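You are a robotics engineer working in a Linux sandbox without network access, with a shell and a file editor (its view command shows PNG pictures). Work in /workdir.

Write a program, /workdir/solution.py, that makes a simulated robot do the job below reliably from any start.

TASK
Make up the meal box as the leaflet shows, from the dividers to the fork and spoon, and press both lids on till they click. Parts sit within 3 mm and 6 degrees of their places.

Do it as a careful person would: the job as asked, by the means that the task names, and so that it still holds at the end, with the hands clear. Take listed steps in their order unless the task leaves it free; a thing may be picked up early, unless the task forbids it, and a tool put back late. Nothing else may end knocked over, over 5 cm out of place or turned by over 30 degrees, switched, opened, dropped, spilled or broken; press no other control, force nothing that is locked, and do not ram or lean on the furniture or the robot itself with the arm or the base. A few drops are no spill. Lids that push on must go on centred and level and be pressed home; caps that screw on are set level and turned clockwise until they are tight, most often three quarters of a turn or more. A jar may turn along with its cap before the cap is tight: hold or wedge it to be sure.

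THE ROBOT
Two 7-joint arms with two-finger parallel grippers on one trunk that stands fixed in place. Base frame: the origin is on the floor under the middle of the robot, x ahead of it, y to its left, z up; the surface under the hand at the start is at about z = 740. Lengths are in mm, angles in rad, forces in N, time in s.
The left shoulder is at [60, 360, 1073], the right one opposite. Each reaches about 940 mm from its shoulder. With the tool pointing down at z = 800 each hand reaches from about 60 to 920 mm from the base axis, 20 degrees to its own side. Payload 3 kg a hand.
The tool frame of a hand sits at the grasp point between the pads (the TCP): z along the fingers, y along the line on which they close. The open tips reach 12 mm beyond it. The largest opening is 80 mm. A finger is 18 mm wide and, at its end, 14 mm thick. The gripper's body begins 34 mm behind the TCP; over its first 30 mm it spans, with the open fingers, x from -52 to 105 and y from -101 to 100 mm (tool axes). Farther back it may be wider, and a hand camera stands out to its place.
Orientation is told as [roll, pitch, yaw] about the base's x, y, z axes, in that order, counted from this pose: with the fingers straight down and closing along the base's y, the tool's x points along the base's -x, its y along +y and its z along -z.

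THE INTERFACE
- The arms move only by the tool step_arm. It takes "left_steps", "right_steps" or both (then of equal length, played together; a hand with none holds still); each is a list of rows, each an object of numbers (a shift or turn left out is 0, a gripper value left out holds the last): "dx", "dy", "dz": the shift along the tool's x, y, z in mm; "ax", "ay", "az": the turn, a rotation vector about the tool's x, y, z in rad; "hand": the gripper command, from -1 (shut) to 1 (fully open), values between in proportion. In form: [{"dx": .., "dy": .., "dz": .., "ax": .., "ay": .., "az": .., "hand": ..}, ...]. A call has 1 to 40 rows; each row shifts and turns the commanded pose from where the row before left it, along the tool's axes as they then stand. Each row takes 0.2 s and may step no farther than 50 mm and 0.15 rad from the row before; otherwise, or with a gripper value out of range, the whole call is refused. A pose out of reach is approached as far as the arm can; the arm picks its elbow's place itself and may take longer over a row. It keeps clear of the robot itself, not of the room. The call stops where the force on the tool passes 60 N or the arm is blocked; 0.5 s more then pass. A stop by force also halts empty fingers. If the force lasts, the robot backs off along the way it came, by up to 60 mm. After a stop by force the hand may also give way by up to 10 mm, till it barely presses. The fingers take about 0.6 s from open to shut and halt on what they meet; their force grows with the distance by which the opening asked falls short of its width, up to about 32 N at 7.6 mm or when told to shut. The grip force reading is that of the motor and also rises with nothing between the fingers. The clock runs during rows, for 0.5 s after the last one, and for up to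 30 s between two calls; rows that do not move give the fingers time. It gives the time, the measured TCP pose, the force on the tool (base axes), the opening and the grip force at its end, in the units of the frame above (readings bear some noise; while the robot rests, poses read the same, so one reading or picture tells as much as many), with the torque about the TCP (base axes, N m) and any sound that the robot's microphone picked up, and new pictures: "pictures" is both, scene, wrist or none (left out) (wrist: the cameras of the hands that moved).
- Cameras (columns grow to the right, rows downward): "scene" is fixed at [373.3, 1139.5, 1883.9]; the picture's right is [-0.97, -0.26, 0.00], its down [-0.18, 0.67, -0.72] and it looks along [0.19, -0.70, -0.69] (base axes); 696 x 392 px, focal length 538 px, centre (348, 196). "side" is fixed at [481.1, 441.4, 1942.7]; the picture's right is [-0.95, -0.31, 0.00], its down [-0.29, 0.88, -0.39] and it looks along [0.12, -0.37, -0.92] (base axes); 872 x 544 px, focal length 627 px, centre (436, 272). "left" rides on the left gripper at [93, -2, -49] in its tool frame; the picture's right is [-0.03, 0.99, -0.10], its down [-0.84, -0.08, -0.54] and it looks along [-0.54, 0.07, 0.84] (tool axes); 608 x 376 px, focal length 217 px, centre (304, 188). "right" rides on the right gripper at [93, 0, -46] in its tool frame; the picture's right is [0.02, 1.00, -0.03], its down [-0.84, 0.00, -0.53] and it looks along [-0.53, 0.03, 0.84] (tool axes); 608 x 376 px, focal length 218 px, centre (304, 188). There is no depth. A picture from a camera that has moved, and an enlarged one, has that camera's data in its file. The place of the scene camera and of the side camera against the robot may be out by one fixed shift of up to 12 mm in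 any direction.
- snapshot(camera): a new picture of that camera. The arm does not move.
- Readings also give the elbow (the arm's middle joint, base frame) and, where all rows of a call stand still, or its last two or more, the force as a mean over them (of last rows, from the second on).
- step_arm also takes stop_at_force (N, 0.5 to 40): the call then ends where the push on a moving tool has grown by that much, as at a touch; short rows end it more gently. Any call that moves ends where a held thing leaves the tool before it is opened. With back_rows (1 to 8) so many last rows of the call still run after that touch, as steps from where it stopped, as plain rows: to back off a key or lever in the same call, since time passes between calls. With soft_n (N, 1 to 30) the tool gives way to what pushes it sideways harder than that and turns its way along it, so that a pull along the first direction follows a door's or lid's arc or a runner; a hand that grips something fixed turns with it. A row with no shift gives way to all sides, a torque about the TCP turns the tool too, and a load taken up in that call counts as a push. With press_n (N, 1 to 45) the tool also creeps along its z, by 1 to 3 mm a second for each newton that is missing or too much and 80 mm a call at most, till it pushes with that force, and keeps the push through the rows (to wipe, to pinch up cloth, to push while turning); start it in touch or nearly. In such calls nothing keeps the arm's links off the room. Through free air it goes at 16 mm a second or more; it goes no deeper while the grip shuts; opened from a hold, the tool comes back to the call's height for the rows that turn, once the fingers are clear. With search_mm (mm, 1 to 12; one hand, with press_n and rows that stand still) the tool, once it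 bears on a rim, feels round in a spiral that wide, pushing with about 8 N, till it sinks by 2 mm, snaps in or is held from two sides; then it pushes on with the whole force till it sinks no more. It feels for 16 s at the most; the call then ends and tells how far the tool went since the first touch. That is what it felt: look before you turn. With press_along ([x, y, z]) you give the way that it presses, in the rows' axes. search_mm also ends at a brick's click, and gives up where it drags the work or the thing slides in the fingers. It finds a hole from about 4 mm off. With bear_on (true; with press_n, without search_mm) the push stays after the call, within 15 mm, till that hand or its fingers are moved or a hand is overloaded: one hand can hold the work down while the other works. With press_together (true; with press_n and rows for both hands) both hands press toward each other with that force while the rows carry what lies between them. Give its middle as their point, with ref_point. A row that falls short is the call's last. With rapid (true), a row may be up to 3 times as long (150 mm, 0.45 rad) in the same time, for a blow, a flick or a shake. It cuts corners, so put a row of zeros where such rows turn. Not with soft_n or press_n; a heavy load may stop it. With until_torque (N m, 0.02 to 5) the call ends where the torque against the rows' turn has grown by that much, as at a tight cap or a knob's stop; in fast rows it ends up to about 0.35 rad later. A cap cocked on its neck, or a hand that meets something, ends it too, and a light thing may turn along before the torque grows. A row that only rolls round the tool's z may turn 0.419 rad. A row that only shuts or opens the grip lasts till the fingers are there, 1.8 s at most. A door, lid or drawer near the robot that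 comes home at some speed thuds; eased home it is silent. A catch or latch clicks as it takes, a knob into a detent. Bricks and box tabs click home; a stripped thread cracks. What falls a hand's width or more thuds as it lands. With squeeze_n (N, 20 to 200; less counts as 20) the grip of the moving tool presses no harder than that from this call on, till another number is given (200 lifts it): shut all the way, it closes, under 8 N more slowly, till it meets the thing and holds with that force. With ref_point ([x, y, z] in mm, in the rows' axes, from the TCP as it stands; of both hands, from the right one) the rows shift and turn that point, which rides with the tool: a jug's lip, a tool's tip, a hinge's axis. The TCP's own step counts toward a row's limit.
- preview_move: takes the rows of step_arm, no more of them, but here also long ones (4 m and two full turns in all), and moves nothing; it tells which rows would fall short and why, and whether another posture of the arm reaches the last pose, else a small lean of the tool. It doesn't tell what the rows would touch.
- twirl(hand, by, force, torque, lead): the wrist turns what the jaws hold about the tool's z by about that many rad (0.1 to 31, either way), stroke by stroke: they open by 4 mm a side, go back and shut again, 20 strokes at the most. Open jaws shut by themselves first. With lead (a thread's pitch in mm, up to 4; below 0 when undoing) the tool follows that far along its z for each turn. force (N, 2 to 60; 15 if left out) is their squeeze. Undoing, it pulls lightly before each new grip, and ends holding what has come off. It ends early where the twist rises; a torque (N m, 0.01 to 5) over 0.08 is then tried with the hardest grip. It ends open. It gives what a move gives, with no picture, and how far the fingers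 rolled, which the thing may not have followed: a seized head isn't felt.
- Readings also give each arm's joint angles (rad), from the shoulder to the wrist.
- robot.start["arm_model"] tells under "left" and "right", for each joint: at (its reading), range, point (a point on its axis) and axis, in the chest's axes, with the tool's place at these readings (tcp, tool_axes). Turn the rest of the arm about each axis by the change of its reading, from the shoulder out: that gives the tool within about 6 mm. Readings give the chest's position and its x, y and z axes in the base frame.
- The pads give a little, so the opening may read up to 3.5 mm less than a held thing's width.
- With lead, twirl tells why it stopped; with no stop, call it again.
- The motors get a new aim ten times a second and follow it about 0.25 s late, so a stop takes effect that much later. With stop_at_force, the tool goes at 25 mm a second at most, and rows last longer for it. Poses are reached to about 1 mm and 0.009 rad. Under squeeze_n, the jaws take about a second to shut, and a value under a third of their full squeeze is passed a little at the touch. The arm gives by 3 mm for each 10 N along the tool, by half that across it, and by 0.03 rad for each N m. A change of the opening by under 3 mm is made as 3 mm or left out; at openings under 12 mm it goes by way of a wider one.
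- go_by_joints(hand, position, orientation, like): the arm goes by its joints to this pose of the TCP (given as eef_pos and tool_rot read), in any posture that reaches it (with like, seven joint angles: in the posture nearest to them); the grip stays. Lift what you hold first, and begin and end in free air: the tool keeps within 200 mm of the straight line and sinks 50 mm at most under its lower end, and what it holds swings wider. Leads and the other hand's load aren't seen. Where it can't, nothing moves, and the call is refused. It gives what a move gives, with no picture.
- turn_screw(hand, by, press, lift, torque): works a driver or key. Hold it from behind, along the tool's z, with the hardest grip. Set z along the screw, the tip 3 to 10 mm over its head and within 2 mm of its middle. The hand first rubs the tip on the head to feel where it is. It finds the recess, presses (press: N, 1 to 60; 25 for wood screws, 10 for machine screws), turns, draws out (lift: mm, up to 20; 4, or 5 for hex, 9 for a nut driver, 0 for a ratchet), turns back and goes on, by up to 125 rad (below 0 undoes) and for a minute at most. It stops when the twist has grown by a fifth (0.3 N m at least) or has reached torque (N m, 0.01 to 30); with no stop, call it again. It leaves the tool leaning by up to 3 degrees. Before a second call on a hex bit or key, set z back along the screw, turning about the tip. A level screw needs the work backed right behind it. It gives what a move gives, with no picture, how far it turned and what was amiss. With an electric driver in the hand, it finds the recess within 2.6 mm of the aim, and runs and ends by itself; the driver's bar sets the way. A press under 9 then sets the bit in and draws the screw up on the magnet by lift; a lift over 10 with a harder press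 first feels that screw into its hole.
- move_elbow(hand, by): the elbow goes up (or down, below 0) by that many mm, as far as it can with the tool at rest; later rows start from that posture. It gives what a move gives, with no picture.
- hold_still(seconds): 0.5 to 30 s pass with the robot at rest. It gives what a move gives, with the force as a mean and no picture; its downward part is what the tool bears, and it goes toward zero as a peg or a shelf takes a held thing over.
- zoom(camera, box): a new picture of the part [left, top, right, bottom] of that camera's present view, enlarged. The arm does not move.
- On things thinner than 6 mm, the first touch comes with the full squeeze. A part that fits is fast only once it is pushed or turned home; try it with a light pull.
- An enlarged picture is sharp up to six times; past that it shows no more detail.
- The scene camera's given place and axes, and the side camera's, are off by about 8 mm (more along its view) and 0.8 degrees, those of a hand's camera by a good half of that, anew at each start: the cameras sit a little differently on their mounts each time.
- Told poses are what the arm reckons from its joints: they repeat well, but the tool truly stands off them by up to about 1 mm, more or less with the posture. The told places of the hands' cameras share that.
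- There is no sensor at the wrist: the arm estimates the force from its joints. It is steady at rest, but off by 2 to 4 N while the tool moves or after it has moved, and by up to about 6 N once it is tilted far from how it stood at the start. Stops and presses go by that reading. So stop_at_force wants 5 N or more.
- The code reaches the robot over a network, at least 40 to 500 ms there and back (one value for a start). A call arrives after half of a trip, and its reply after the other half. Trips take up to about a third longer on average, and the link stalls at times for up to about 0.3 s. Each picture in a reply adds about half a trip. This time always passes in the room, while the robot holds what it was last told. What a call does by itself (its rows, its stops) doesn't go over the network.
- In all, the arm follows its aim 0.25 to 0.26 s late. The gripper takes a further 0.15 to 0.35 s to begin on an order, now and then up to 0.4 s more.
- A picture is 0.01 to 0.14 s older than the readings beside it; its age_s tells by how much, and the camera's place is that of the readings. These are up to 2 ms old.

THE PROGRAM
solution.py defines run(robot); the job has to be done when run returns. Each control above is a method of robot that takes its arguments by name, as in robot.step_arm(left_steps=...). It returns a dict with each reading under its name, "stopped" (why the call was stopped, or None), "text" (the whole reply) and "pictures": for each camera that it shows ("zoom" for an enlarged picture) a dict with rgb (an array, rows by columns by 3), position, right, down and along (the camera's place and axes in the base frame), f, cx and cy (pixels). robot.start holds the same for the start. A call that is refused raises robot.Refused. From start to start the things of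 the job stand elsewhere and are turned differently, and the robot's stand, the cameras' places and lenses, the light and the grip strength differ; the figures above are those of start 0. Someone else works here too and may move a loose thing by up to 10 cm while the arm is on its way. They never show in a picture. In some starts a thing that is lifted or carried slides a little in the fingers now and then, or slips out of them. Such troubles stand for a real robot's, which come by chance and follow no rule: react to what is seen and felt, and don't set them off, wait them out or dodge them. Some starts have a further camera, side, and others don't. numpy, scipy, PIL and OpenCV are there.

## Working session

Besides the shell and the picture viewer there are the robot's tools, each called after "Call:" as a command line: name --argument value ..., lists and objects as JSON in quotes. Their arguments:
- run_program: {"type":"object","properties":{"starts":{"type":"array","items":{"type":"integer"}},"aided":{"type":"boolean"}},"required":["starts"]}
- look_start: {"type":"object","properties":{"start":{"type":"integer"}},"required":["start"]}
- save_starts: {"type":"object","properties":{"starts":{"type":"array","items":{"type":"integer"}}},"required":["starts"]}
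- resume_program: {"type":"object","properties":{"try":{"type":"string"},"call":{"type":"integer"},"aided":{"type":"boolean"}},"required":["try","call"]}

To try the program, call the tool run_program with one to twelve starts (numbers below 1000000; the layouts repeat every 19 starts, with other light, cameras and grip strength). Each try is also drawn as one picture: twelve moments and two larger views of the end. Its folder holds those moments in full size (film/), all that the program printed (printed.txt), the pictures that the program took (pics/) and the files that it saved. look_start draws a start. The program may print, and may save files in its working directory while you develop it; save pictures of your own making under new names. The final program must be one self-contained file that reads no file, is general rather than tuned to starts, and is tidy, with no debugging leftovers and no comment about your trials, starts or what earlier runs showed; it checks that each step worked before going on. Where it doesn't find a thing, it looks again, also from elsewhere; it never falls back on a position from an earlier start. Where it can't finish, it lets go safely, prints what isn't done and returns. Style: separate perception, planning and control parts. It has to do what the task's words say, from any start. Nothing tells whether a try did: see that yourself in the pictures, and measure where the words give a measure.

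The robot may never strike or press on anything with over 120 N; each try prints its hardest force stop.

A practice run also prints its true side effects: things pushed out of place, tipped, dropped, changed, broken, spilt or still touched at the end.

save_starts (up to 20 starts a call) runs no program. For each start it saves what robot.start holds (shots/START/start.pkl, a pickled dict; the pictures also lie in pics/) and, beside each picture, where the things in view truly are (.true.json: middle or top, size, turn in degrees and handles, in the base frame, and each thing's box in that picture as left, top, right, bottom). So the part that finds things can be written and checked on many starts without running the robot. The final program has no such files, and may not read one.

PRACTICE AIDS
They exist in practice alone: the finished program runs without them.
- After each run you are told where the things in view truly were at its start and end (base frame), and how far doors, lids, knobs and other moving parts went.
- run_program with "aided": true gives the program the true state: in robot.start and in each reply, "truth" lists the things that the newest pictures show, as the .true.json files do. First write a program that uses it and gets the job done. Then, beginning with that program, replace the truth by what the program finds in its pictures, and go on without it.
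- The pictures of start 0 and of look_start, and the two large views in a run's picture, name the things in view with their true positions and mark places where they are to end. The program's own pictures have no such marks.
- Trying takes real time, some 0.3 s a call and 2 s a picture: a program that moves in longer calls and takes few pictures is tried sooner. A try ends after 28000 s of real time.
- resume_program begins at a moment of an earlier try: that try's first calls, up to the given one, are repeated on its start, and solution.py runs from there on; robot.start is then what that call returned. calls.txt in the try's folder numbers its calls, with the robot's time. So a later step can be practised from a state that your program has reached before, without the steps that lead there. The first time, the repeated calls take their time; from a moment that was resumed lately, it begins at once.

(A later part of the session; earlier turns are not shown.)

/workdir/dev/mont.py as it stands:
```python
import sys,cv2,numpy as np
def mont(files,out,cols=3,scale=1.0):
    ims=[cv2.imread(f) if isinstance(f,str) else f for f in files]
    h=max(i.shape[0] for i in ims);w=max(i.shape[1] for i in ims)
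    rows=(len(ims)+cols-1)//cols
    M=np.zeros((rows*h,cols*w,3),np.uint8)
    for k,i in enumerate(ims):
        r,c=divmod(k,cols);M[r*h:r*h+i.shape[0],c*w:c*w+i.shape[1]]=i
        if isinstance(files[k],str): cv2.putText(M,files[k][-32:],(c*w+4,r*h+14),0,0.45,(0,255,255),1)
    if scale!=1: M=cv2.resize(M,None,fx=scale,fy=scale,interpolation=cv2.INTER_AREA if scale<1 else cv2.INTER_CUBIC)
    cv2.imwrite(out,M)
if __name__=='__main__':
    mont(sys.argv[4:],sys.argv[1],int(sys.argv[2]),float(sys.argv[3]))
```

```bash
cd /workdir && cat src/40_control.py src/50_job.py
```

```text
# ======================================================================================
# Control: moving the arms, gripping, feeling and taking pictures
# ======================================================================================

class Mishap(Exception):
    """A step went wrong in a way that another attempt may mend."""


class Arm:
    def __init__(self, name, start):
        self.name = name
        chest = np.array(start["chest position"]) + start["arm_model"][name]["point"][0] @ np.array(start["chest axes"])
        self.reach = Reach(chest, 1 if name == "left" else -1)
        self.read(start)
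        self.aim, self.easy_joints = self.tool, self.joints
        self.mount = Mount(inv(self.tool) @ camera_pose(start["pictures"][name]))
        self.load = self.held_gap = None
        self.stuck = False              # whether its joints have kept it from following a route

    def read(self, reply):
        turned = turn(Rotation.from_euler("xyz", reply[f"{self.name}_tool_rot"]).as_rotvec())
        self.tool = shift(*reply[f"{self.name}_eef_pos"]) @ turned @ TOOL_DOWN
        self.gap = reply[f"{self.name}_finger_gap"]
        self.joints = list(reply[f"{self.name}_joint angles"])
        self.force = np.array(reply[f"{self.name}_wrist_force"])

    def hold(self, thing, pose, width):
        """Notes that a thing of this width is held, at this pose in the tool frame."""
        thing.pose, thing.holder = pose, self.name
        self.load, self.held_gap = thing, min(self.gap, width)

    def unload(self):
        """Notes that the load is no longer held, and returns it."""
        thing, self.load = self.load, None
        thing.pose, thing.holder = self.tool @ thing.pose, None
        return thing

    @property
    def lag(self):
        """How far the tool is from its aim; a turn counts by what it does 100 mm out."""
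        error = difference(self.aim, self.tool)
        return max(norm(error[:3]), 100 * norm(error[3:]))

    @property
    def wound(self):
        """Whether it should change to an easy posture, and may: no load that could spill is swung about."""
        return (self.stuck or abs(self.joints[2]) > 1.0) and (not self.load or self.load.kind in DIVIDERS + CUTLERY)

    @property
    def rest(self):
        return tool_pose(*(self.reach.shoulder + (400, 90 * self.reach.side, -90)))


def camera_pose(picture):
    axes = np.stack([picture["right"], picture["down"], picture["along"]], axis=1)
    return shift(*picture["position"]) @ turn(Rotation.from_matrix(axes).as_rotvec())


class Driver:
    """Turns tool poses into calls of the robot and keeps track of both arms."""
    ROWS = 40
    GIVE = 0.3          # mm for each newton along the tool
    HARDEST_PUSH = 45.0

    def __init__(self, robot):
        self.robot = robot
        self.arms = {name: Arm(name, robot.start) for name in ("left", "right")}
        self.clicks = 0

    def call(self, name, **arguments):
        """Calls one of the robot's controls and listens for a lid's click."""
        try:
            reply = getattr(self.robot, name)(**arguments)
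        except self.robot.Refused as refusal:
            for arm in self.arms.values():
                arm.aim = arm.tool
            raise Mishap(f"the robot refused a call ({refusal})") from refusal
        self.clicks += any(word in str(reply.get("heard")) for word in ("snap", "click"))
        return reply

    def other(self, arm):
        return next(other for other in self.arms.values() if other is not arm)

    def play(self, paths, gap=None, still=0, **options):
        """Moves each arm through its poses, together. Returns why the robot stopped early, or None."""
        count = max(map(len, paths.values())) + still
        grip = {} if gap is None else {"hand": float(np.clip(gap / 40 - 1, -1, 1))}
        rows = {}
        for arm, path in paths.items():
            poses = [arm.aim] + list(path)
            poses += poses[-1:] * (count - len(path))
            rows[f"{arm.name}_steps"] = [dict(zip(("dx", "dy", "dz", "ax", "ay", "az"), difference(a, b).tolist()), **grip)
                                         for a, b in zip(poses, poses[1:])]
            arm.aim = poses[-1]
        for first in range(0, count, self.ROWS):
            reply = self.call("step_arm", **{key: value[first:first + self.ROWS] for key, value in rows.items()}, **options)
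            if reply["stopped"]:
                break
        for arm in self.arms.values():
            arm.read(reply)
            if arm in paths and reply["stopped"]:
                arm.aim = arm.tool
        for arm in self.arms.values():
            self.check_load(arm, arm in paths and "left the tool" in str(reply["stopped"]))
        return reply["stopped"]

    def move(self, routes, stride=45.0, gap=None, still=0, again=True):
        """Moves arms through free air along their routes; one that ends off its aim tries again from where it is."""
        paths = {}
        for arm, route in routes.items():
            stops = [arm.aim] + list(route)
            paths[arm] = [pose for a, b in zip(stops, stops[1:]) if not np.allclose(a, b)
                          for pose in arm.reach.line(a, b, stride)] or route
        stopped = self.play(paths, gap, still)
        if not stopped and any(arm.lag > 3 for arm in routes):
            stopped = self.play({arm: [] for arm in routes}, still=3)
        short = [arm for arm in routes if stopped or arm.lag > (3 if again else 5)]
        for arm in short:
            arm.aim = arm.tool
        if short and again and not stopped:
            self.move({arm: routes[arm][-1:] for arm in short}, stride, still=3, again=False)
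        elif short:
            short[0].stuck = not stopped
            raise Mishap(f"the {short[0].name} arm did not get through ({stopped or 'it fell short'})")

    def unwind(self, arm):
        """Takes an arm from free air to its rest by its joints, ending in an easy posture."""
        arm.stuck = False
        arm.read(self.call("go_by_joints", hand=arm.name, position=arm.rest[:3, 3].tolist(), orientation=[0, 0, 0],
                           like=arm.easy_joints))
        arm.aim = arm.rest
        if arm.lag > 2:
            arm.aim = arm.tool
        self.check_load(arm, False)

    def settle(self, arm, pose, stride=15.0):
        """Goes straight to a pose and, once at rest, takes out any error that remains."""
        self.move({arm: [pose]}, stride, still=3)
        if arm.lag > 1.1:
            self.play({arm: [pose @ nudge(0.7 * difference(arm.tool, pose))]}, still=2)
            arm.aim = pose

    def feel(self, arm, pose, stride=2.5, force=8.0):
        """Creeps from where the tool truly is to a pose unless it meets something; returns how much of the way is left."""
        start, change = arm.aim, difference(arm.tool, pose)
        way, origin = (pose - arm.tool)[:3, 3], arm.tool[:3, 3]
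        count = int(np.ceil(max(norm(way) / stride, norm(change[3:]) / 0.05, 1)))
        path = [start @ nudge(change * (k + 1) / count) for k in range(count)]
        stopped = self.play({arm: path}, still=1, stop_at_force=force)
        share = (arm.tool[:3, 3] - origin) @ way / max(way @ way, 1e-6)
        if stopped:
            arm.aim = start @ nudge(change * np.clip(share, 0, 1))
        return norm(way) * (1 - share)

    def press(self, arm, force, seconds=2.0):
        """Bears straight down with this force and lifts off; what the robot's own push lacks is added by going deeper."""
        start, own = arm.aim, min(force, self.HARDEST_PUSH)
        self.play({arm: []}, still=int(seconds * 5), press_n=own, press_along=(-start[2, :3]).tolist())
        arm.aim = at_height(start, arm.tool[2, 3] - self.GIVE * max(arm.force[2], 0))
        if force > own:
            deeper = raised(arm.aim, -self.GIVE * np.clip(force - arm.force[2], 0, force))
            self.play({arm: arm.reach.line(arm.aim, deeper, 0.8)}, still=3)
        self.play({arm: arm.reach.line(arm.aim, raised(start, 15), 10)}, still=3)
        arm.aim = arm.tool

    def wipe(self, arm, change, depth):
        """From a touch, aims this much deeper, makes a level change of pose (base frame) and lifts off."""
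        goal = change @ arm.tool
        self.play({arm: [at_height(arm.aim, arm.tool[2, 3] - depth)]}, still=1)
        self.feel(arm, at_height(goal, arm.tool[2, 3]), 1.5, 15)
        self.play({arm: [raised(arm.aim, height) for height in (2, 5, 10, 20, 35)]}, still=3)
        arm.aim = arm.tool

    def set_gap(self, arm, gap, force=200):
        """Takes the fingers to a gap, squeezing what they meet with at most this force."""
        self.play({arm: []}, gap, still=4, squeeze_n=force)

    def narrow(self, arm, gap):
        """Takes the fingers near a gap and leaves them slack: they go by whole millimetres and squeeze if asked for less."""
        self.set_gap(arm, arm.gap - round(arm.gap - gap) + 0.25)

    @staticmethod
    def check_load(arm, felt_going):
        if arm.load and (felt_going or arm.gap < arm.held_gap - min(4.0, 0.6 * arm.held_gap)):
            thing = arm.unload()
            thing.lost = True
            raise Mishap(f"the {thing.kind.name} slipped out of the fingers")

    def view(self, arm, picture):
        tools = {name: other.tool for name, other in self.arms.items()}
        return View(picture["rgb"], picture["f"], np.array([picture["cx"], picture["cy"]]) - 0.5, arm.name, arm.mount,
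                    {**tools, arm.name: camera_pose(picture) @ inv(arm.mount.told)},
                    {name: other.gap for name, other in self.arms.items()})

    def look(self, arm, points=None, margin=15.0):
        """A picture from the arm's camera: all of it, or enlarged to these points and a margin round them."""
        whole = self.robot.start["pictures"][arm.name]
        size = np.array(whole["rgb"].shape[1::-1])
        local = np.zeros((0, 3)) if points is None else apply(inv(arm.tool @ arm.mount.pose), points)
        local = local[local[:, 2] > 10]
        if len(local):
            pixels = (whole["cx"], whole["cy"]) + whole["f"] * local[:, :2] / local[:, 2:]
            spare = whole["f"] * margin / local[:, 2:]
            low, high = np.clip((pixels - spare).min(0), 0, size), np.clip((pixels + spare).max(0), 0, size)
            half = size / 2 * max(((high - low) / size).max(), 1 / 6)
            if half[0] < 0.45 * size[0]:
                middle = np.clip((low + high) / 2, half, size - half)
                box = np.clip(np.r_[middle - half, middle + half], 0, np.tile(size, 2)).tolist()
                return self.view(arm, self.call("zoom", camera=arm.name, box=box)["pictures"]["zoom"])
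        return self.view(arm, self.call("snapshot", camera=arm.name)["pictures"][arm.name])


# ======================================================================================
# The job
# ======================================================================================

@dataclass(frozen=True)
class Step:
    """A step of the leaflet: a part and its seat in the box (nominal size; the ring is on the side of +y)."""
    kind: Kind
    place: tuple
    yaw: float = 0.0
    entry: float = 28.0         # how far above its seat the part may first touch anything
    squeeze: float = 200.0
    catch: float = 0.0          # how far above its seat a lid stands before it clicks
    margins: tuple = (2.5, 2.5)     # how far it may be seen off its seat, along and across; more where walls guide it


STEPS = (Step(LONG, (0, -17, FLOOR), margins=(5, 2.5)),
         Step(SHORT, (-29.5, 35.75, FLOOR), np.pi / 2, margins=(5, 2.5)),
         Step(SHORT, (29.5, 35.75, FLOOR), np.pi / 2, margins=(5, 2.5)),
         Step(RICE, (-63, 36, FLOOR), squeeze=20),
         Step(STEW, (63, 36, FLOOR), squeeze=20),
         Step(POT, (0, RING_Y, FLOOR), entry=8, squeeze=20),
         Step(CAP, (0, RING_Y, 32.4), entry=8, squeeze=20, catch=1.2, margins=(4, 4)),
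         Step(FORK, (-0.7, -35, FLOOR), entry=22, margins=(1.7, 1.5)),
         Step(SPOON, (0, -68, FLOOR), margins=(1.7, 1.5)),
         Step(LID, (0, 0, 23.3), entry=9, catch=1.7, margins=(4, 4)))

# Where the left hand looks the table over from (x, y, height over the table, yaw, pitch); the right mirrors it.
OUTLOOKS = ((570, 520, 290, -0.35, 0.25), (590, 170, 290, 0.0, 0.25), (760, 190, 290, 0.0, -0.2),
            (770, 450, 280, -1.2, 0.0), (790, 380, 280, -2.7, 0.0))
ROUGH_TABLE_Z = 740.0
ROUNDS = 16
THIN = 6.0
LIFT = SAG + 12
# Where, round its measured seat, a part is tried after it has failed to go in.
RETRY_OFFSETS = ((0, 0), (0, 0), (1.3, 0), (-1.3, 0), (0, 1.3), (0, -1.3), (1.5, 1.5), (-1.5, -1.5), (1.5, -1.5), (-1.5, 1.5))


class Unfinished(Exception):
    """The job cannot go on."""


class Job:
    def __init__(self, robot):
        self.driver = Driver(robot)
        self.arms = self.driver.arms
        self.reaches = {name: arm.reach for name, arm in self.arms.items()}
        self.world = World(ROUGH_TABLE_Z)
        self.steps = {}
        self.touches = collections.Counter()    # how often each part has been pressed or slid since it was set down
        self.caught = set()
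        self.sources = {}
        self.misses = self.mishaps = 0
        self.working = self.arms["left"]

    # ---- Getting about -----------------------------------------------------------------

    def travel(self, arm, goal, gap=None, still=0):
        route = plan_route(self.world, arm.reach, arm.aim, goal, max(arm.gap, gap or 0), arm.load)
        self.driver.move({arm: route}, 25 if arm.load else 45, gap, still)

    def rest(self, arm):
        if not np.allclose(arm.aim, arm.rest):
            self.travel(arm, arm.rest)
            if arm.wound:
                self.driver.unwind(arm)

    def turn_of(self, hand):
        """The arm that is to work next, with the other one out of its way."""
        self.working = self.arms[hand]
        self.rest(self.driver.other(self.working))
        return self.working

    def free_arm_for(self, thing):
        """Gives the turn to the empty hand that is best placed for a thing."""
        def distance(arm):
            return norm(arm.reach.shoulder - thing.middle) - 120 * (arm is self.working and self.world.in_box(thing))

        return self.turn_of(min((arm for arm in self.arms.values() if not arm.load), key=distance).name)

    def best_arm(self, plan, purpose):
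        """Gives the turn to the arm for which plan finds the cheapest pose; returns both."""
        plans = {arm: plan(arm) for arm in self.arms.values()}
        arm = min(plans, key=lambda arm: plans[arm][0] - (arm is self.working))
        if plans[arm][1] is None:
            raise Mishap(f"there is no way to {purpose}")
        return self.turn_of(arm.name), plans[arm][1]

    # ---- Looking -----------------------------------------------------------------------

    def look_out(self, outlook, offset=(0, 0, 0)):
        x, y, height, yaw, pitch = outlook
        poses = {arm: shift(*offset) @ tool_pose(x, 30 + y * arm.reach.side, ROUGH_TABLE_Z + height, yaw * arm.reach.side,
< truncated lines 308-461 >
            raise Mishap(f"the fingers met something on the way to the {thing.kind.name}")
        opening = arm.gap
        widest = grip.gap + 0.9 if grip.gap else grip.width + 3 + 30 * grip.roll
        for _ in range(4 if grip.gap else 1):
            if grip.gap:
                self.driver.narrow(arm, grip.gap)
            else:
                self.driver.set_gap(arm, 0, self.steps.get(thing, Step).squeeze)
            if max(1.0, grip.width - 9) < arm.gap < widest:
                return
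            self.driver.set_gap(arm, opening)
        raise Mishap(f"the fingers did not close on the {thing.kind.name}")

    def let_go(self, arm):
        """Opens the fingers and backs off; a thin thing that clings to a pad is freed by gripping it once more."""
        thing, width = arm.unload(), arm.gap
        self.driver.set_gap(arm, release_gap(width))
        for _ in range(4 if width < THIN else 0):
            if not self.world.clings(thing, self.driver.look(arm, thing.skin)):
                break
            self.driver.set_gap(arm, 0, 20)
            self.driver.set_gap(arm, release_gap(width))
        self.driver.move({arm: [backed_off(arm.aim, 35)]}, 12)

    def put_back(self, arm):
        """Sets the load down where it was taken from, or else under the arm's rest."""
        pick = self.sources[self.turn_of(arm.name).load]
        self.travel(arm, raised(pick.pose, LIFT) if pick.hand == arm.name else arm.rest)
        self.set_down(arm)

    def give_up_load(self, arm):
        """Puts back a load that the cameras do not show, and has it searched for."""
        thing = arm.load
        self.put_back(arm)
        thing.lost = True
        raise Mishap(f"the {thing.kind.name} could not be made out in the fingers")

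    def hand_over(self, giver, goal):
        """Passes the load to the other hand, which takes it so that it can be set down at goal."""
        world, thing, taker = self.world, giver.load, self.driver.other(giver)
        for _ in range(3):
            held = thing.pose
            _, grip, pose = plan_hand_over(world, giver.reach, taker.reach, thing, inv(held), giver.held_gap, goal)
            if not grip:
                raise Mishap(f"there is no way to pass the {thing.kind.name} to the other hand")
            self.travel(giver, pose)
            self.travel(taker, backed_off(pose @ held @ grip.tool, 80), grip.width + 16, still=3)
            skin = apply(giver.tool, thing.skin)
            if not world.measure_load(thing, [self.driver.look(arm, skin) for arm in (giver, taker)]):
                self.give_up_load(giver)
            if hands_apart(thing.pose @ grip.tool, giver.held_gap + 12, taker.gap) > 3:
                break
            self.rest(taker)
        else:
            raise Mishap(f"the {thing.kind.name} keeps sliding in the fingers")
        pose = giver.tool @ thing.pose @ grip.tool
        try:
            self.driver.settle(taker, backed_off(pose, 25))
            self.close_on(taker, thing, grip, pose)
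            taker.hold(thing, shift(*difference(taker.tool, pose)[:3] * (1, 0, 1)) @ inv(grip.tool), grip.width)
            giver.load = None
        finally:
            empty = giver if taker.load else taker
            self.driver.set_gap(empty, empty.gap + 12)
            self.driver.move({empty: [backed_off(empty.aim, 80)]}, 15)
        self.rest(self.turn_of(taker.name))

    def put(self, arm):
        """Sets the load down in its seat."""
        world, thing = self.world, arm.load
        base = next(t for t in self.steps if t.kind is POT) if thing.kind is CAP else world.box
        goal = world.box.pose @ self.seat(thing)
        if base is not world.box:
            goal = shift(*(apply(base.frame(), Z * POT_Z) - goal[:3, 3]) * (1, 1, 0)) @ goal
        _, goal = placing(world, arm.reach, thing, inv(thing.pose), arm.held_gap, goal)
        on_base = inv(base.pose) @ goal
        highest = max(t.skin[:, 2].max() for t in world.things if t is world.box or world.in_box(t))
        hover = highest + LIFT - 3 - goal[2, 3]
        self.travel(arm, raised(goal, hover) @ inv(thing.pose), still=2)
        for _ in range(4):
            held = thing.pose
            goal = self.sight_load(arm, base) @ on_base @ shift(*RETRY_OFFSETS[self.misses % len(RETRY_OFFSETS)])
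            seated = with_finger_room(world, thing, arm.gap, goal) @ inv(thing.pose)
            self.driver.move({arm: [raised(seated, hover)]}, 15, still=2)
            if slip(held, thing.pose) > 8:
                continue
            if self.insert(arm, seated):
                self.let_go(arm)
                self.misses = 0
                return
            self.misses += 1
            self.driver.move({arm: [at_height(arm.aim, seated[2, 3] + hover)]}, 8, still=2)
        raise Mishap(f"the {thing.kind.name} does not go into its seat")

    def insert(self, arm, seated):
        """Lowers the load into its seat; returns whether it got there."""
        thing, step = arm.load, self.steps[arm.load]
        entry = step.entry * self.world.scale + 2
        if self.lower(arm, seated, (entry + 6, entry)) > entry + 2:
            return False
        return self.lower(arm, seated, (3, -1) if entry > 15 else [-1]) < step.catch + 2.8 or self.clicked(thing)

    def clicked(self, thing):
        """Whether a lid has been heard to click since it was last taken."""
        if self.steps[thing].catch and self.driver.clicks:
            self.caught.add(thing)
        self.driver.clicks = 0
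        return thing in self.caught

    def bring(self, thing):
        """Brings a part to its seat, by way of the other hand if the one that has it cannot set it down there."""
        goal = self.world.box.pose @ self.seat(thing)
        if not thing.holder:
            self.take(thing, goal)
            self.touches[thing] = self.driver.clicks = 0
            self.caught.discard(thing)
        for _ in range(3):
            arm = self.turn_of(thing.holder)
            if placing(self.world, arm.reach, thing, inv(thing.pose), arm.held_gap, goal)[0] < HOPELESS:
                self.put(arm)
                return
            self.hand_over(arm, goal)
        raise Mishap(f"neither hand can set the {thing.kind.name} down")

    def lower(self, arm, pose, heights):
        """Lowers the tool to a pose by way of these heights over it, till it bears; returns the height reached."""
        for height in heights:
            if self.driver.feel(arm, raised(pose, height), 1.8) > 1.5:
                break
        return arm.tool[2, 3] - pose[2, 3]

    def poise(self, thing, spots, yaws, change=np.eye(4)):
        """Brings shut fingers over one of these spots of a thing; returns the arm and the pose in which they touch it."""
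        arm, pose = self.best_arm(lambda arm: plan_poke(self.world, arm.reach, thing, spots, yaws, arm.aim, change),
                                  f"touch the {thing.kind.name}")
        self.travel(arm, raised(pose, 40), gap=0)
        self.driver.settle(arm, raised(pose, 30))
        self.check_unmoved(arm, thing)
        self.touches[thing] += 1
        return arm, pose

    def press_on(self, thing, forces):
        """Presses a part down in its middle, harder each time, till it clicks."""
        arm, pose = self.poise(thing, [Z * thing.kind.body.high[2]], ROUND_ABOUT)
        for force in forces:
            self.driver.settle(arm, raised(pose, 10))
            self.driver.feel(arm, raised(pose, -6), 1.5)
            self.driver.press(arm, force)
            if self.clicked(thing):
                break

    def slide(self, thing, change, spots, yaws, depth=3.0):
        """Makes a level change to a flat thing's pose, with the fingertips bearing lightly on it."""
        arm, pose = self.poise(thing, spots, yaws, change)
        if self.lower(arm, pose, (8, -4)) > 7:
            raise Mishap(f"the fingers met something over the {thing.kind.name}")
        self.driver.wipe(arm, change, depth)
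        thing.pose = change @ thing.pose

    def slide_home(self, thing):
        """Slides cutlery into its seat: more lightly if the box comes along, more firmly if the fingertips slip."""
        box, depth = self.world.box, 2.0
        while self.near_seat(thing) and not self.in_place(thing):
            change = at_height(box.pose @ self.seat(thing), thing.pose[2, 3]) @ inv(levelled(thing.pose))
            way, places = apply(change, thing.middle) - thing.middle, np.array([box.middle, thing.middle])
            self.slide(thing, change, bearing_spots(thing)[:1], bearing(thing.pose[:3, 1]) + np.array([0, np.pi]), depth)
            self.measure(thing)
            if norm(way) > 1.5:
                box_share, own_share = ([box.middle, thing.middle] - places) @ way / (way @ way)
                depth = np.clip(depth * (0.4 if box_share > 0.4 else 1.6 if own_share < 0.4 else 1), 0.5, 5)

    # ---- The steps ---------------------------------------------------------------------

    def misfit(self, thing):
        """How far a part is off its seat: shift and turn in the seat's axes."""
        pose = inv(self.world.box.pose @ self.seat(thing)) @ thing.pose
        turns = [rotvec(pose @ like) for like in likenesses(thing.kind)] if thing.kind.folds else [swing(Z, pose[:3, 2])]
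        middle = apply(inv(thing.pose), thing.middle)
        return apply(pose, middle) - middle, min(turns, key=norm)

    def station_box(self):
        """Brings the empty box to where the arms can fill it, unless it stands there; returns True once it does."""
        world, box = self.world, self.world.box
        if box.holder:
            self.set_down(self.arms[box.holder])
        self.measure(box)
        goal = plan_station(world, self.reaches, {thing: self.seat(thing) for thing in self.steps})
        if not np.allclose(goal, box.pose):
            arm = self.take(box, goal)
            self.travel(arm, raised(goal, LIFT) @ inv(box.pose), still=3)
            self.set_down(arm)
            self.measure(box)
        return True

    def set_down(self, arm):
        """Lowers the load onto whatever is under it, and lets go."""
        thing = arm.load
        self.driver.feel(arm, raised(arm.tool, self.world.table - 0.5 - apply(arm.tool, thing.skin)[:, 2].min()))
        self.let_go(arm)
        if thing is self.world.box:
            thing.pose = at_height(levelled(thing.pose), self.world.table)

    def in_place(self, thing):
        """Whether a part is seen well within its margins, or just within them after several corrections."""
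        (x, y, z), turned = self.misfit(thing)
        along, across = self.steps[thing].margins
        lenience = np.interp(self.touches[thing], (2, 6), (1, 1.7))
        trust = (0.4, 1, 1) if thing.kind in CUTLERY else 1        # the roll of a narrow thing hardly shows
        return np.hypot(x / along, y / across) < lenience and z < 2.2 and norm(turned * trust) < 0.085

    def near_seat(self, thing):
        """Whether a part is cutlery that lies flat near its seat, and is still worth sliding."""
        (x, y, z), turned = self.misfit(thing)
        return (thing.kind in CUTLERY and abs(x) < 20 and abs(y) < 18 and z < 4 and norm(turned) < 0.4
                and self.touches[thing] < 12)

    def work_on(self, thing):
        """Looks how a part lies and does the next thing that is due; returns True once it sits as it should."""
        if thing.holder:
            self.bring(thing)
        self.measure(thing)
        catch, touches = self.steps[thing].catch, self.touches[thing]
        (x, y, z), turned = self.misfit(thing)
        fast = touches > 0 if self.clicked(thing) else touches > 1 and z < catch / 2
        if self.in_place(thing) and (fast or not catch):
            return True
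        if catch and np.hypot(x, y) < 4 and z < catch + 3 and touches < 2:
            self.press_on(thing, (25, 45, 55))
        elif thing.kind in (LONG, SHORT, POT) and np.hypot(x, y) < 2.5 and z < 5 and not touches:
            self.press_on(thing, [15])
        elif self.near_seat(thing):
            self.slide_home(thing)
            return self.in_place(thing)
        else:
            self.bring(thing)
        return False

    def check_cutlery(self):
        """Puts fork and spoon right, as work on the one may shift the other; returns True if both sat as they should."""
        touches = self.touches.copy()
        return all([self.work_on(thing) for thing in self.steps if thing.kind in CUTLERY]) and touches == self.touches

    def get_clear(self):
        """Brings both hands into free air; what has slipped out of them is taken to have fallen straight down."""
        for thing in self.world.things:
            if thing.lost:
                thing.pose = at_height(thing.pose, min(thing.pose[2, 3], self.world.table + 35))
        for arm in self.arms.values():
            lowest = apply(arm.tool, arm.load.skin if arm.load else hand_skin(0))[:, 2].min()
            if arm.stuck and arm.wound:
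                self.driver.play({arm: arm.reach.line(arm.aim, at_height(arm.aim, arm.rest[2, 3]), 15)}, still=2)
                self.driver.unwind(arm)
            elif lowest < self.world.table + 60:
                self.driver.move({arm: [raised(arm.aim, self.world.table + 65 - lowest)]}, 10)

    def persist(self, action, *args):
        """Repeats an action till it reports success, mending mishaps in between."""
        shaken = False
        for _ in range(ROUNDS):
            try:
                if shaken:
                    self.get_clear()
                for thing in self.world.things:
                    if thing.lost:
                        self.search(thing)
                shaken = False
                if action(*args):
                    return
            except Mishap as mishap:
                print(f"Trying again: {mishap}.")
                self.mishaps += 1
                shaken = True
        raise Unfinished("repeated attempts did not succeed")

    def make_up(self):
        self.persist(self.survey)
        self.persist(self.station_box)
        for thing in self.steps:
            if thing.kind is LID:
                self.persist(self.check_cutlery)
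            self.persist(self.work_on, thing)
            self.world.seated.append(thing)

    def wind_up(self):
        """Puts back whatever is still held and takes both hands clear."""
        self.get_clear()
        for arm in self.arms.values():
            if arm.load:
                self.put_back(arm)
        self.rest(self.turn_of(self.working.name))


def run(robot):
    job = Job(robot)
    try:
        job.make_up()
    except Unfinished as reason:
        print(f"Not done: {', '.join(step.kind.name for step in STEPS[len(job.world.seated):])}; {reason}.")
    for _ in range(3):
        try:
            job.wind_up()
            return
        except Mishap as mishap:
            print(f"While taking the hands clear, {mishap}.")
```

```bash
cd /workdir && grep -n -B14 -A14 "Trying" runs/032_start97/trace.txt | cut -c1-220; grep -n "60\b" runs/032_start97/calls.txt | head -5
```

```text
224-MISFIT spoon [-0.5 -0.1 -0.1] [-1.1 -0.7 0.2]
225-#356 check_cutlery
226-  E84 measure box[662.8 115.8 762.6] -> True d[-0.3 -0.4 0. 0. -0. 0.1] | box:99/190,70/164 long :90/63,82/94
227-  E85 measure fork[681.6 87.4 757.7] -> True d[1.1 1.3 -0.3 0. -0.3 -0.3] | fork:96/71,87/112
228-MISFIT fork [0.9 2.3 0.2] [1. -0.2 -0.3]
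229-#360 slide fork[681.6 87.4 757.7] 2.00
230-  E86 missing fork[681.6 87.4 757.7] -> d[-0. 0. 0. 0. -0. 0.] | box:100/13
231-   #365 r stop_8 z776.5 F[2 1 2] g0.0 
232-   #366 r stop_8 z767.9 F[1 0 6] g0.0 
233-   lowered to -0.6 [-0.2 1. 0.6 -0.2 0.1 -0.2]
234-   #368 r stop_15 z768.0 F[-1 2 4] g0.0 
235-  E87 measure box[662.7 115.9 762.6] -> True d[-0. 0.2 -0. 0. -0. -0. ] | box:100/201,70/164 long :90/63,89/96
236-  E88 measure fork[681.4 84.3 757.3] -> True d[-0.9 -0.3 -0.4 -0.1 -0.1 -0.2] | fork:95/74,84/102
237-MISFIT fork [-0.9 -0.4 -0.2] [0.9 -0.3 -0.2]
238:Trying again: the right arm did not get through (it fell short).
239-   #380 r z968.0 F[2 -2 -1] g79.6 stopped in row 3 (right hand): the force on the tool passed its limit at 60 N (the readings are from after the stop) (hand on the other arm); the commanded pose is now the measured o
240-   JOINTS right STUCK [0.8 0.9 0.2 0.9 -0.2 1.3 0.6] [0.1 -0.3 -0.3 2.6 -0.1 0.8 -0.1]
241-#381 check_cutlery
242-  E89 measure box[662.8 115.8 762.6] -> True d[0.1 -0.1 -0. 0. 0. 0. ] | box:78/197,75/234 long :87/131,71/52
243-  E90 measure fork[681.5 84.4 757.2] -> True d[-0. 0. -0.1 -1.3 0.2 -0.1] | fork:98/110,93/45
244-MISFIT fork [-0.9 -0.2 -0.3] [-0.4 -0.1 -0.4]
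245-  E91 measure box[663. 115.7 762.6] -> True d[0.1 -0.2 -0. 0. 0. -0. ] | box:99/174,84/186 long :94/66,78/122
246-  E92 measure spoon[700.9 56.7 757.1] -> True d[-0.1 0.6 -0.3 -0.1 -0.1 -0.1] | spoon:89/108,93/69
247-MISFIT spoon [-0.7 0.4 -0.4] [-1.1 -0.8 0. ]
248-  E93 measure box lid[899.7 -119. 787.1] -> True d[0.5 -0.3 0.3 -0.1 -0.1 -0.3] | box l:96/49,100/63
249-#393 take box lid[899.7 -119. 787.1]
250-   pick right [0. 0. 54.7] z[0.56, 0.0, -0.83] open 26 cost 5.7
251-  E94 missing box lid[899.7 -119. 787.1] -> d[0. 0. 0. -0. -0. 0.] | box l:100/48
252-   #397 r stop_8 z811.2 F[2 0 0] g25.7 
60:60 131.5 s step_arm
75:75 160.2 s step_arm
160:160 303.4 s zoom
247:247 460.3 s step_arm
260:260 482.0 s snapshot
```

```bash
cd /workdir && sed -n 92,252p src/50_job.py
```

```text
    def look_out(self, outlook, offset=(0, 0, 0)):
        x, y, height, yaw, pitch = outlook
        poses = {arm: shift(*offset) @ tool_pose(x, 30 + y * arm.reach.side, ROUGH_TABLE_Z + height, yaw * arm.reach.side,
                                                 pitch=pitch) for arm in self.arms.values() if not arm.load}
        self.driver.move({arm: [at_height(arm.aim, pose[2, 3]), pose] for arm, pose in poses.items()}, gap=80, still=2)
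        return [self.driver.look(arm) for arm in poses]

    def look_round(self, offset=(0, 0, 0)):
        return [view for outlook in OUTLOOKS for view in self.look_out(outlook, offset)]

    def align_cameras(self):
        """Finds roughly how the cameras sit on the hands; returns the views of the fingers, or none if they did not serve."""
        views = []
        for gap in (80, 20):
            self.driver.play({arm: [] for arm in self.arms.values()}, gap, still=6)
            pads = grid([0], (-gap / 2, gap / 2), [3])
            views += [self.driver.look(arm, apply(arm.tool, pads), 25) for arm in self.arms.values()]
        aligned = [align_on_fingers(arm.mount, [view for view in views if view.hand == hand]) for hand, arm in self.arms.items()]
        return views if all(aligned) else []

    def look_closely(self, thing):
        arm = self.free_arm_for(thing)
        poses = plan_viewpoints(self.world, arm.reach, arm.mount, thing, arm.reach.split(arm.aim)[3] + self.mishaps % 3 * 0.6)
        views = []
        for pose in sorted(poses, key=lambda pose: norm(difference(arm.aim, pose)[:3])):
            self.travel(arm, pose, gap=80, still=2)
            views.append(self.driver.look(arm, (self.world.box if self.world.in_box(thing) else thing).skin))
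        return views

    def survey(self):
        """Calibrates the cameras and finds the box, the parts and the lie of the table."""
        world = self.world = World(ROUGH_TABLE_Z)
        self.steps, mounts = {}, [arm.mount for arm in self.arms.values()]
        views, close_views = [], []
        for outlook in OUTLOOKS:
            views += self.look_out(outlook)
            close_views = close_views or self.align_cameras()
        if not close_views:
            raise Unfinished("the hands' cameras do not show the fingers")
        feet = (ROUGH_TABLE_Z - 20, ROUGH_TABLE_Z + 20)
        if not world.find_box(views, feet):
            views += self.look_round((-40, 0, 40))
            if not world.find_box(views, feet):
                raise Unfinished("the box is nowhere to be seen")
        world.calibrate(views + close_views, mounts)
        world.find_leaflet(views)
        world.map_ground(views)
        for hand in self.arms:
            arm = self.turn_of(hand)
            for pose in plan_calibration(world, arm.reach, arm.mount):
                self.travel(arm, pose, still=2)
                close_views.append(self.driver.look(arm, world.box.skin))
        world.calibrate(views + close_views, mounts)
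        for step in STEPS:
            thing = world.identify(step.kind, views)
            if not thing:
                views += self.look_round((-40, 0, -30))
                thing = world.identify(step.kind, views, least=LIKELY)
            if not thing:
                raise Unfinished(f"the {step.kind.name} is nowhere to be seen")
            world.things.append(thing)
            self.steps[thing] = step
        world.map_ground(views)
        return True

    def search(self, thing):
        """Finds a thing that is not where it was: first near that place, then all over the table."""
        world, (x, y, _) = self.world, thing.middle
        arm = self.free_arm_for(thing)
        views = []
        for pose in plan_overlook(world, arm.reach, arm.mount, thing.middle):
            self.travel(arm, pose, gap=80, still=2)
            views.append(self.driver.look(arm))
        found = world.refind(thing, views, ((x - 180, x + 180), (y - 180, y + 180)))
        if not found:
            self.rest(arm)
            found = world.refind(thing, self.look_round(), least=LIKELY)
        thing.lost = False
        if not found:
            raise Mishap(f"the {thing.kind.name} is nowhere to be seen")

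    def measure(self, thing):
        """Takes a thing's exact pose from close by."""
        views = self.look_closely(thing)
        for subject in [self.world.box] * bool(self.world.in_box(thing)) + [thing]:
            if not self.world.measure(subject, views):
                subject.lost = True
                raise Mishap(f"the {subject.kind.name} is not where it was")
        if thing.kind in CUTLERY:
            self.world.map_blocks(thing, views)

    def check_unmoved(self, arm, target):
        """Makes sure that the target and the things round it lie where they were seen."""
        moved = self.world.missing(self.driver.look(arm), target)
        for thing in moved:
            thing.lost = True
        if moved:
            raise Mishap(f"the {moved[0].kind.name} is not where it was")

    def sight_load(self, arm, base):
        """Measures how the load lies in the fingers, with the idle hand's help; returns the pose of its base."""
        world, thing, watcher = self.world, arm.load, self.driver.other(arm)
        skin = apply(arm.tool, thing.skin)
        if np.allclose(watcher.aim, watcher.rest):
            pose = plan_watch(world, watcher.reach, watcher.mount, arm.reach, arm.tool, skin.mean(0))
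            if pose is not None:
                self.travel(watcher, pose, gap=80, still=2)
        views = [self.driver.look(watcher, np.vstack([skin, world.box.skin])), self.driver.look(watcher, skin),
                 self.driver.look(arm), self.driver.look(arm, skin[norm(thing.skin, axis=1) < 70])]
        if not world.track_box(views):
            world.box.lost = True
            raise Mishap("the box is not where it was")
        if not world.measure_load(thing, views):
            self.give_up_load(arm)
        return world.match_up(thing, base, views)

    # ---- Taking and putting ------------------------------------------------------------

    def seat(self, thing):
        """A part's pose in the box once it is in its place."""
        step = self.steps[thing]
        return shift(*np.multiply(step.place, self.world.scale)) @ turn(Z * step.yaw)

    def take(self, thing, goal):
        """Grips a thing so that it can be set down at goal, and lifts it; returns the arm that holds it."""
        pick = plan_transfer(self.world, self.reaches, thing, goal)
        if not pick or thing.kind in CUTLERY and pick.cost > AWKWARD:
            self.draw_out(thing, pick.cost - 10 if pick else HOPELESS)
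        if not pick:
            self.rest(self.working)
            self.world.map_ground(self.look_round())
            raise Mishap(f"the {thing.kind.name} cannot be taken where it lies")
        arm = self.turn_of(pick.hand)
        self.travel(arm, backed_off(pick.pose, 45), pick.opening)
        self.driver.settle(arm, backed_off(pick.pose, 30))
        self.check_unmoved(arm, thing)
        try:
            self.close_on(arm, thing, pick.grip, pick.pose)
        except Mishap:
            self.world.snags += list(fingertips(arm.tool, arm.gap))
            raise
        arm.hold(thing, shift(*difference(arm.tool, pick.pose)[:3] * (1, 0, 1)) @ inv(pick.grip.settled), pick.grip.width)
        self.sources[thing] = pick
        self.driver.move({arm: [raised(arm.aim, LIFT)]}, 7)
        return arm

    def draw_out(self, thing, cost):
        """Slides a flat thing to where it can be picked up at less than this cost, if there is such a place."""
        spots = bearing_spots(thing)
        change = plan_drag(self.world, self.reaches, thing, cost) if spots else None
        if change is not None:
            self.slide(thing, change, spots, ROUND_ABOUT)
            raise Mishap(f"the {thing.kind.name} had to be slid clear first")

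    def close_on(self, arm, thing, grip, pose):
        """Moves in to a pose and closes the fingers on a thing."""
        if self.driver.feel(arm, pose) > 3:
            raise Mishap(f"the fingers met something on the way to the {thing.kind.name}")
        opening = arm.gap
        widest = grip.gap + 0.9 if grip.gap else grip.width + 3 + 30 * grip.roll
```

```bash
cd /workdir && sed -n 355,384p runs/032_start97/calls.txt; ls runs/032_start97/film; cat dev/lib.py | head -70; grep -l "other arm" runs/*/trace.txt; grep -c "fell short" runs/03[012]*/trace.txt | grep -v ":0"
```

```text
355 668.4 s step_arm
356 668.5 s zoom
357 670.5 s step_arm
358 670.7 s zoom
359 674.0 s step_arm
360 674.1 s zoom
361 677.5 s step_arm
362 678.9 s step_arm
363 680.2 s step_arm
364 680.3 s snapshot
365 683.8 s step_arm
366 686.0 s step_arm
367 687.0 s step_arm
368 688.3 s step_arm
369 690.5 s step_arm
370 692.5 s step_arm
371 692.6 s zoom
372 695.9 s step_arm
373 696.0 s zoom
374 698.2 s step_arm
375 698.3 s zoom
376 701.2 s step_arm
377 702.4 s step_arm
378 703.9 s step_arm
379 705.1 s step_arm
380 706.3 s step_arm
381 709.8 s go_by_joints
382 713.4 s step_arm
383 713.5 s zoom
384 716.0 s step_arm
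00_0s.png
01_35s.png
02_79s.png
03_117s.png
04_150s.png
05_189s.png
06_260s.png
07_326s.png
08_411s.png
09_514s.png
10_668s.png
11_819s.png
"""loads src/*.py into this namespace, plus helpers for the old datasets"""
import glob,sys,pickle,time,json,os
os.environ['OMP_NUM_THREADS']='1'
for _f in sorted(glob.glob('/workdir/src/*.py')): exec(compile(open(_f).read(),_f,'exec'))
sys.path.insert(0,'/workdir/dev')
from mont import mont
np.set_printoptions(precision=2,suppress=True,linewidth=170)
cv2.setNumThreads(1)
NAMES={'meal box':BOX,'long divider':LONG,'short divider':SHORT,'short divider2':SHORT,'rice tub':RICE,'stew tub':STEW,'sauce pot':POT,'sauce pot lid':CAP,'takeaway fork':FORK,'takeaway spoon':SPOON,'meal box lid':LID,'meal box leaflet':LEAFLET}
DIRS=sorted(glob.glob('/workdir/runs/00[56]_*'),key=lambda s:int(s.split('start')[1]))
def campose(c):
    T=shift(*c['position']); U,_,V=np.linalg.svd(np.stack([c['right'],c['down'],c['along']],1)); T[:3,:3]=U@V; return T
def tpose(t): return shift(*t['centre'])@turn(Z*np.radians(t['yaw']))@shift(z=-t['size'][2]/2)
def old(d,cal=True):
    L=pickle.load(open(d+'/log.pkl','rb')); mounts={}; x=pickle.load(open('/workdir/dev/ba1.pkl','rb')); key='../runs/'+d.split('/')[-1]
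    for h in('left','right'):
        Ms=[inv(l['tcp'])@campose(l['pic']) for l in L if l['hand']==h]
        mounts[h]=Mount(Ms[0]@nudge(np.median([difference(Ms[0],M) for M in Ms],0)))
        if cal: mounts[h].error=x[key,h].copy()
    vs=[]
    for l in L:
        c=l['pic']; tools={k:v[0] for k,v in l['tcps'].items()}; tools[l['hand']]=campose(c)@inv(mounts[l['hand']].told)
        v=View(c['rgb'],c['f'],np.array([c['cx'],c['cy']])-.5,l['hand'],mounts[l['hand']],tools,{k:v[1] for k,v in l['tcps'].items()}); v.tag=l['tag']; v.truth=l['truth']; vs.append(v)
    return vs,mounts,truths(vs[:8]),x[key,'s'][0]
def truths(vs):
    th={}
    for v in vs:
        for t in v.truth:
            k=t['name']
            if k=='short divider' and k in th and norm(np.subtract(th[k]['centre'],t['centre']))>10: k+='2'
            th[k]=t
    return th
def draw(v,things,others=(),k=1,g=.7):
    im=(255*(v.rgb[...,::-1]/255.)**g).astype(np.uint8); im=cv2.resize(im,None,fx=k,fy=k,interpolation=cv2.INTER_CUBIC)
    for t in things:
        m=match(v,t,others,.7)
        for a,h in zip(v.pixels(m.points),m.hits): cv2.circle(im,tuple(np.round(((a+.5)*k-.5)*16).astype(int)),14,(0,255,255) if h else (255,0,255),-1,cv2.LINE_AA,4)
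    return im[::-1,::-1].copy()
KINDS={k.name:k for k in NAMES.values()}
def mkworld(things,bare,boards):
    w=World(740); w.things=[Thing(KINDS[t[0]],*t[1:]) for t in things]; w.box=w.things[0]; w.table=w.box.pose[2,3]; w.scale=w.box.scale; w.top=bare; w.boards=boards; w.blocks=boards*0; return w
def oldworlds():
    r={**pickle.load(open('/workdir/dev/id0.pkl','rb')),**pickle.load(open('/workdir/dev/id1.pkl','rb'))}
    return {int(d.split('start')[1]):mkworld(r[d][0],*r[d][2:]) for d in DIRS if d in r}
def topview(w,extra=(),label=''):
    im=np.zeros(w.top.shape+(3,),np.uint8); im[w.top>0]=170; im[w.boards>0]=(60,110,150)
    for t,c in [(t,(0,0,255)) for t in w.things if not t.holder]+[(t,(255,0,0)) for t in extra]:
        for p in t.kind.body.pieces: cv2.polylines(im,[cv2.convexHull(np.c_[w.cells(apply(t.frame(),p))[::-1]].astype(np.int32))],True,c)
    im=im[::-1,::-1].copy(); cv2.putText(im,str(label),(5,20),0,.7,(0,255,255),2); return im
class Trace:
    def __init__(s,d):
        if not d.startswith('/'): d='/workdir/runs/'+d
        s.d=d; s.__dict__.update(pickle.load(open(d+'/trace.pkl','rb'))); s.mounts={h:Mount(m) for h,m in s.told.items()}
        s.files=dict(zip(sorted(s.views),sorted([f for f in glob.glob(d+'/pics/*.png') if '/000_' not in f],key=lambda f:int(os.path.basename(f).split('_')[0]))))
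        for h,m in s.ev[-1]['mounts'].items(): s.mounts[h].error=m
    def view(s,n):
        f,c,h,tools,gaps,truth=s.views[n]; v=View(cv2.imread(s.files[n])[...,::-1].copy(),f,c,h,s.mounts[h],tools,gaps); v.n=n; v.truth=truth; return v
    def event(s,i,when='before'):
        e=s.ev[i]; w=mkworld(e[when],s.top,s.boards) if e[when] else World(740)
        if w.box: w.seated=[w.things[k] for k in e['seated']] if 'seated' in e else [t for k,t in enumerate(w.things) if w.in_box(t) and t.kind in(LONG,RICE,STEW,POT) and ('thing',k)!=e['args'][0] and (i+1>=len(s.ev) or s.ev[i+1]['args'][0]!=('thing',k))]
        dec={'thing':lambda k:w.things[k],'view':s.view,'views':lambda l:[s.view(n) for n in l],'kind':KINDS.get,'raw':lambda x:x}
        return w,[dec[k](x) for k,x in e['args']]
    def pics(s,i,when='after'):
        w,a=s.event(i,when); vs=[v for x in a for v in (x if isinstance(x,list) else [x]) if isinstance(v,View)]
        ts=[t for t in a if isinstance(t,Thing)] or w.things
        return [draw(v,ts,w.things) for v in vs]
runs/032_start97/trace.txt
runs/032_start97/trace.txt:1
```

```bash
cd /workdir && sed -n 1,95p src/30_planning.py; grep -n "^def " src/30_planning.py
```

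```text
# ======================================================================================
# Planning: reach, clearance, grips, routes and viewpoints
# ======================================================================================

@dataclass(eq=False)
class Reach:
    """What an arm can reach, from where its shoulder is; side is 1 for the left arm and -1 for the right."""
    shoulder: np.ndarray
    side: int

    def slack(self, poses):
        """The reserve of stretch (mm) or of wrist roll (a like measure) at these tool poses; below 0: none."""
        local = np.einsum("...ji,...j->...i", poses[..., :3, :3], self.shoulder - poses[..., :3, 3]) + WRIST * Z
        x, y, z = np.moveaxis(local, -1, 0)
        stretch = 714 - np.hypot(np.hypot(x, y) - 88, z)
        return np.minimum(stretch, 100 * (2.7 - np.abs(wrap(np.arctan2(y, x) + self.side * np.pi / 4))))

    def split(self, pose):
        """A tool pose as place, yaw (unwrapped within the wrist's range) and lean in the yawed frame."""
        lean = swing(-Z, pose[:3, 2])
        middle = bearing(pose[:3, 3] - self.shoulder) - self.side * np.pi / 4
        yaw = middle + wrap(bearing((turn(-lean) @ pose @ TOOL_DOWN)[:3, 0]) - middle)
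        return np.r_[pose[:3, 3], yaw, apply(turn(-Z * yaw), lean)]

    def line(self, start, goal, stride=45.0):
        """Tool poses in even steps from start (left out) to goal."""
        a, b = self.split(start), self.split(goal)
        count = int(np.ceil(max(norm((b - a)[:3]) / stride, norm((b - a)[3:]) / 0.13, 1)))
        return [tool_pose(*(a + (b - a) * t)[:6]) for t in np.arange(1, count + 1) / count]


def tool_pose(x, y, z, yaw=0.0, roll=0.0, pitch=0.0):
    return shift(x, y, z) @ turn(Z * yaw) @ turn((roll, pitch, 0)) @ TOOL_DOWN


@functools.lru_cache(maxsize=64)
def hand_skin(gap):
    return np.vstack([thing.skin for thing in hand_things(None, gap)])


def fingertips(tool, gap):
    return apply(tool, grid([0], (-(gap + FINGER_Y) / 2, (gap + FINGER_Y) / 2), [TIP]))


def clearance(world, points, apart_from=(), limit=10.0, ground_weight=1.0):
    """How near the points (base frame) come to the table and to the things on it, up to a limit."""
    least = min(limit, ground_weight * (points[:, 2] - world.ground(points)).min())
    low = points[points[:, 2] < world.table + 95 + limit]
    for thing in world.things:
        if not thing.holder and thing not in apart_from:
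            local = apply(inv(thing.frame()), points if thing.kind is LEAFLET else low)
            least = min(least, thing.scale * thing.kind.body.distance(local, limit))
    return least


# ---- Grips ---------------------------------------------------------------------------

@dataclass(eq=False)
class Grip:
    tool: np.ndarray            # the tool's pose in the thing's frame as the fingers close
    settled: np.ndarray         # the same once the thing has come to lie flat against the pads
    width: float
    cost: float
    gap: float = 0.0            # how far the fingers stay apart, if they are not to squeeze

    @property
    def roll(self):
        return tilt(inv(self.tool) @ self.settled)


def from_above(poses):
    return poses[..., 2, 2] < -0.55


def pinches(scale, spots, yaws, pitches, rolls=(0.0,), flip=0.0):
    """Grips from above at spots (x, y, height of the fingertips, width, cost), for all these turns of the tool.

    A tool that leans along its closing line tips the thing as it shuts, so it is set to tip it about its foot.
    With flip, all this applies to the thing as it lies after that turn about its x.
    """
    found = []
    for (x, y, tips, width, cost), yaw, pitch, roll in itertools.product(spots, yaws, pitches, rolls):
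        height = scale * tips + TIP * np.cos(pitch) + 7 * abs(np.sin(pitch)) + 14 * abs(np.sin(roll))
        foot = turn(-X * flip) @ shift(scale * x, scale * y, 4.5) @ turn(Z * yaw)
        tool = tool_pose(0, 0, height - 4.5, pitch=pitch)
        found.append(Grip(foot @ turn(X * roll) @ tool, foot @ tool, scale * width,
                          cost + 8 * abs(pitch) + 20 * abs(roll) + 100 * roll ** 2))
    return found


def rib_grips(scale):
    """Grips on a pair of the long divider's ribs: these let the tool lean across it while a board's slot holds it."""
    found = []
34:def tool_pose(x, y, z, yaw=0.0, roll=0.0, pitch=0.0):
39:def hand_skin(gap):
43:def fingertips(tool, gap):
47:def clearance(world, points, apart_from=(), limit=10.0, ground_weight=1.0):
73:def from_above(poses):
77:def pinches(scale, spots, yaws, pitches, rolls=(0.0,), flip=0.0):
93:def rib_grips(scale):
102:def cradles(scale, yaws):
109:def both_ways(*values):
114:def grips(kind, scale):
156:def release_gap(width):
161:def backed_off(pose, distance):
165:def likenesses(kind):
171:def strain(slack):
176:def crowding(room):
180:def work_slack(reach, poses):
194:def snagging(world, pose, opening):
200:def picks(world, reaches, thing, spread=8.0):
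235:def placing(world, reach, thing, hold, width, goal):
247:def hands_apart(change, gap, opening):
254:def plan_meeting(world, giver, taker, change):
265:def plan_hand_over(world, giver, taker, thing, hold, width, goal):
283:def plan_transfer(world, reaches, thing, goal):
307:def plan_drag(world, reaches, thing, limit):
328:def plan_station(world, reaches, seats):
375:def plan_route(world, reach, start, goal, gap, load=None):
400:def sight_share(world, eye, thing):
411:def plan_viewpoints(world, reach, mount, thing, yaw):
441:def plan_watch(world, reach, mount, worker, tool, target):
459:def aimed_pose(mount, target, distance, heading, steepness):
466:def plan_round(world, reach, mount, target, sights, lowest):
479:def plan_calibration(world, reach, mount):
483:def plan_overlook(world, reach, mount, point):
488:def with_finger_room(world, thing, width, goal):
505:def bearing_spots(thing):
517:def plan_poke(world, reach, thing, spots, yaws, now, change=np.eye(4)):
```

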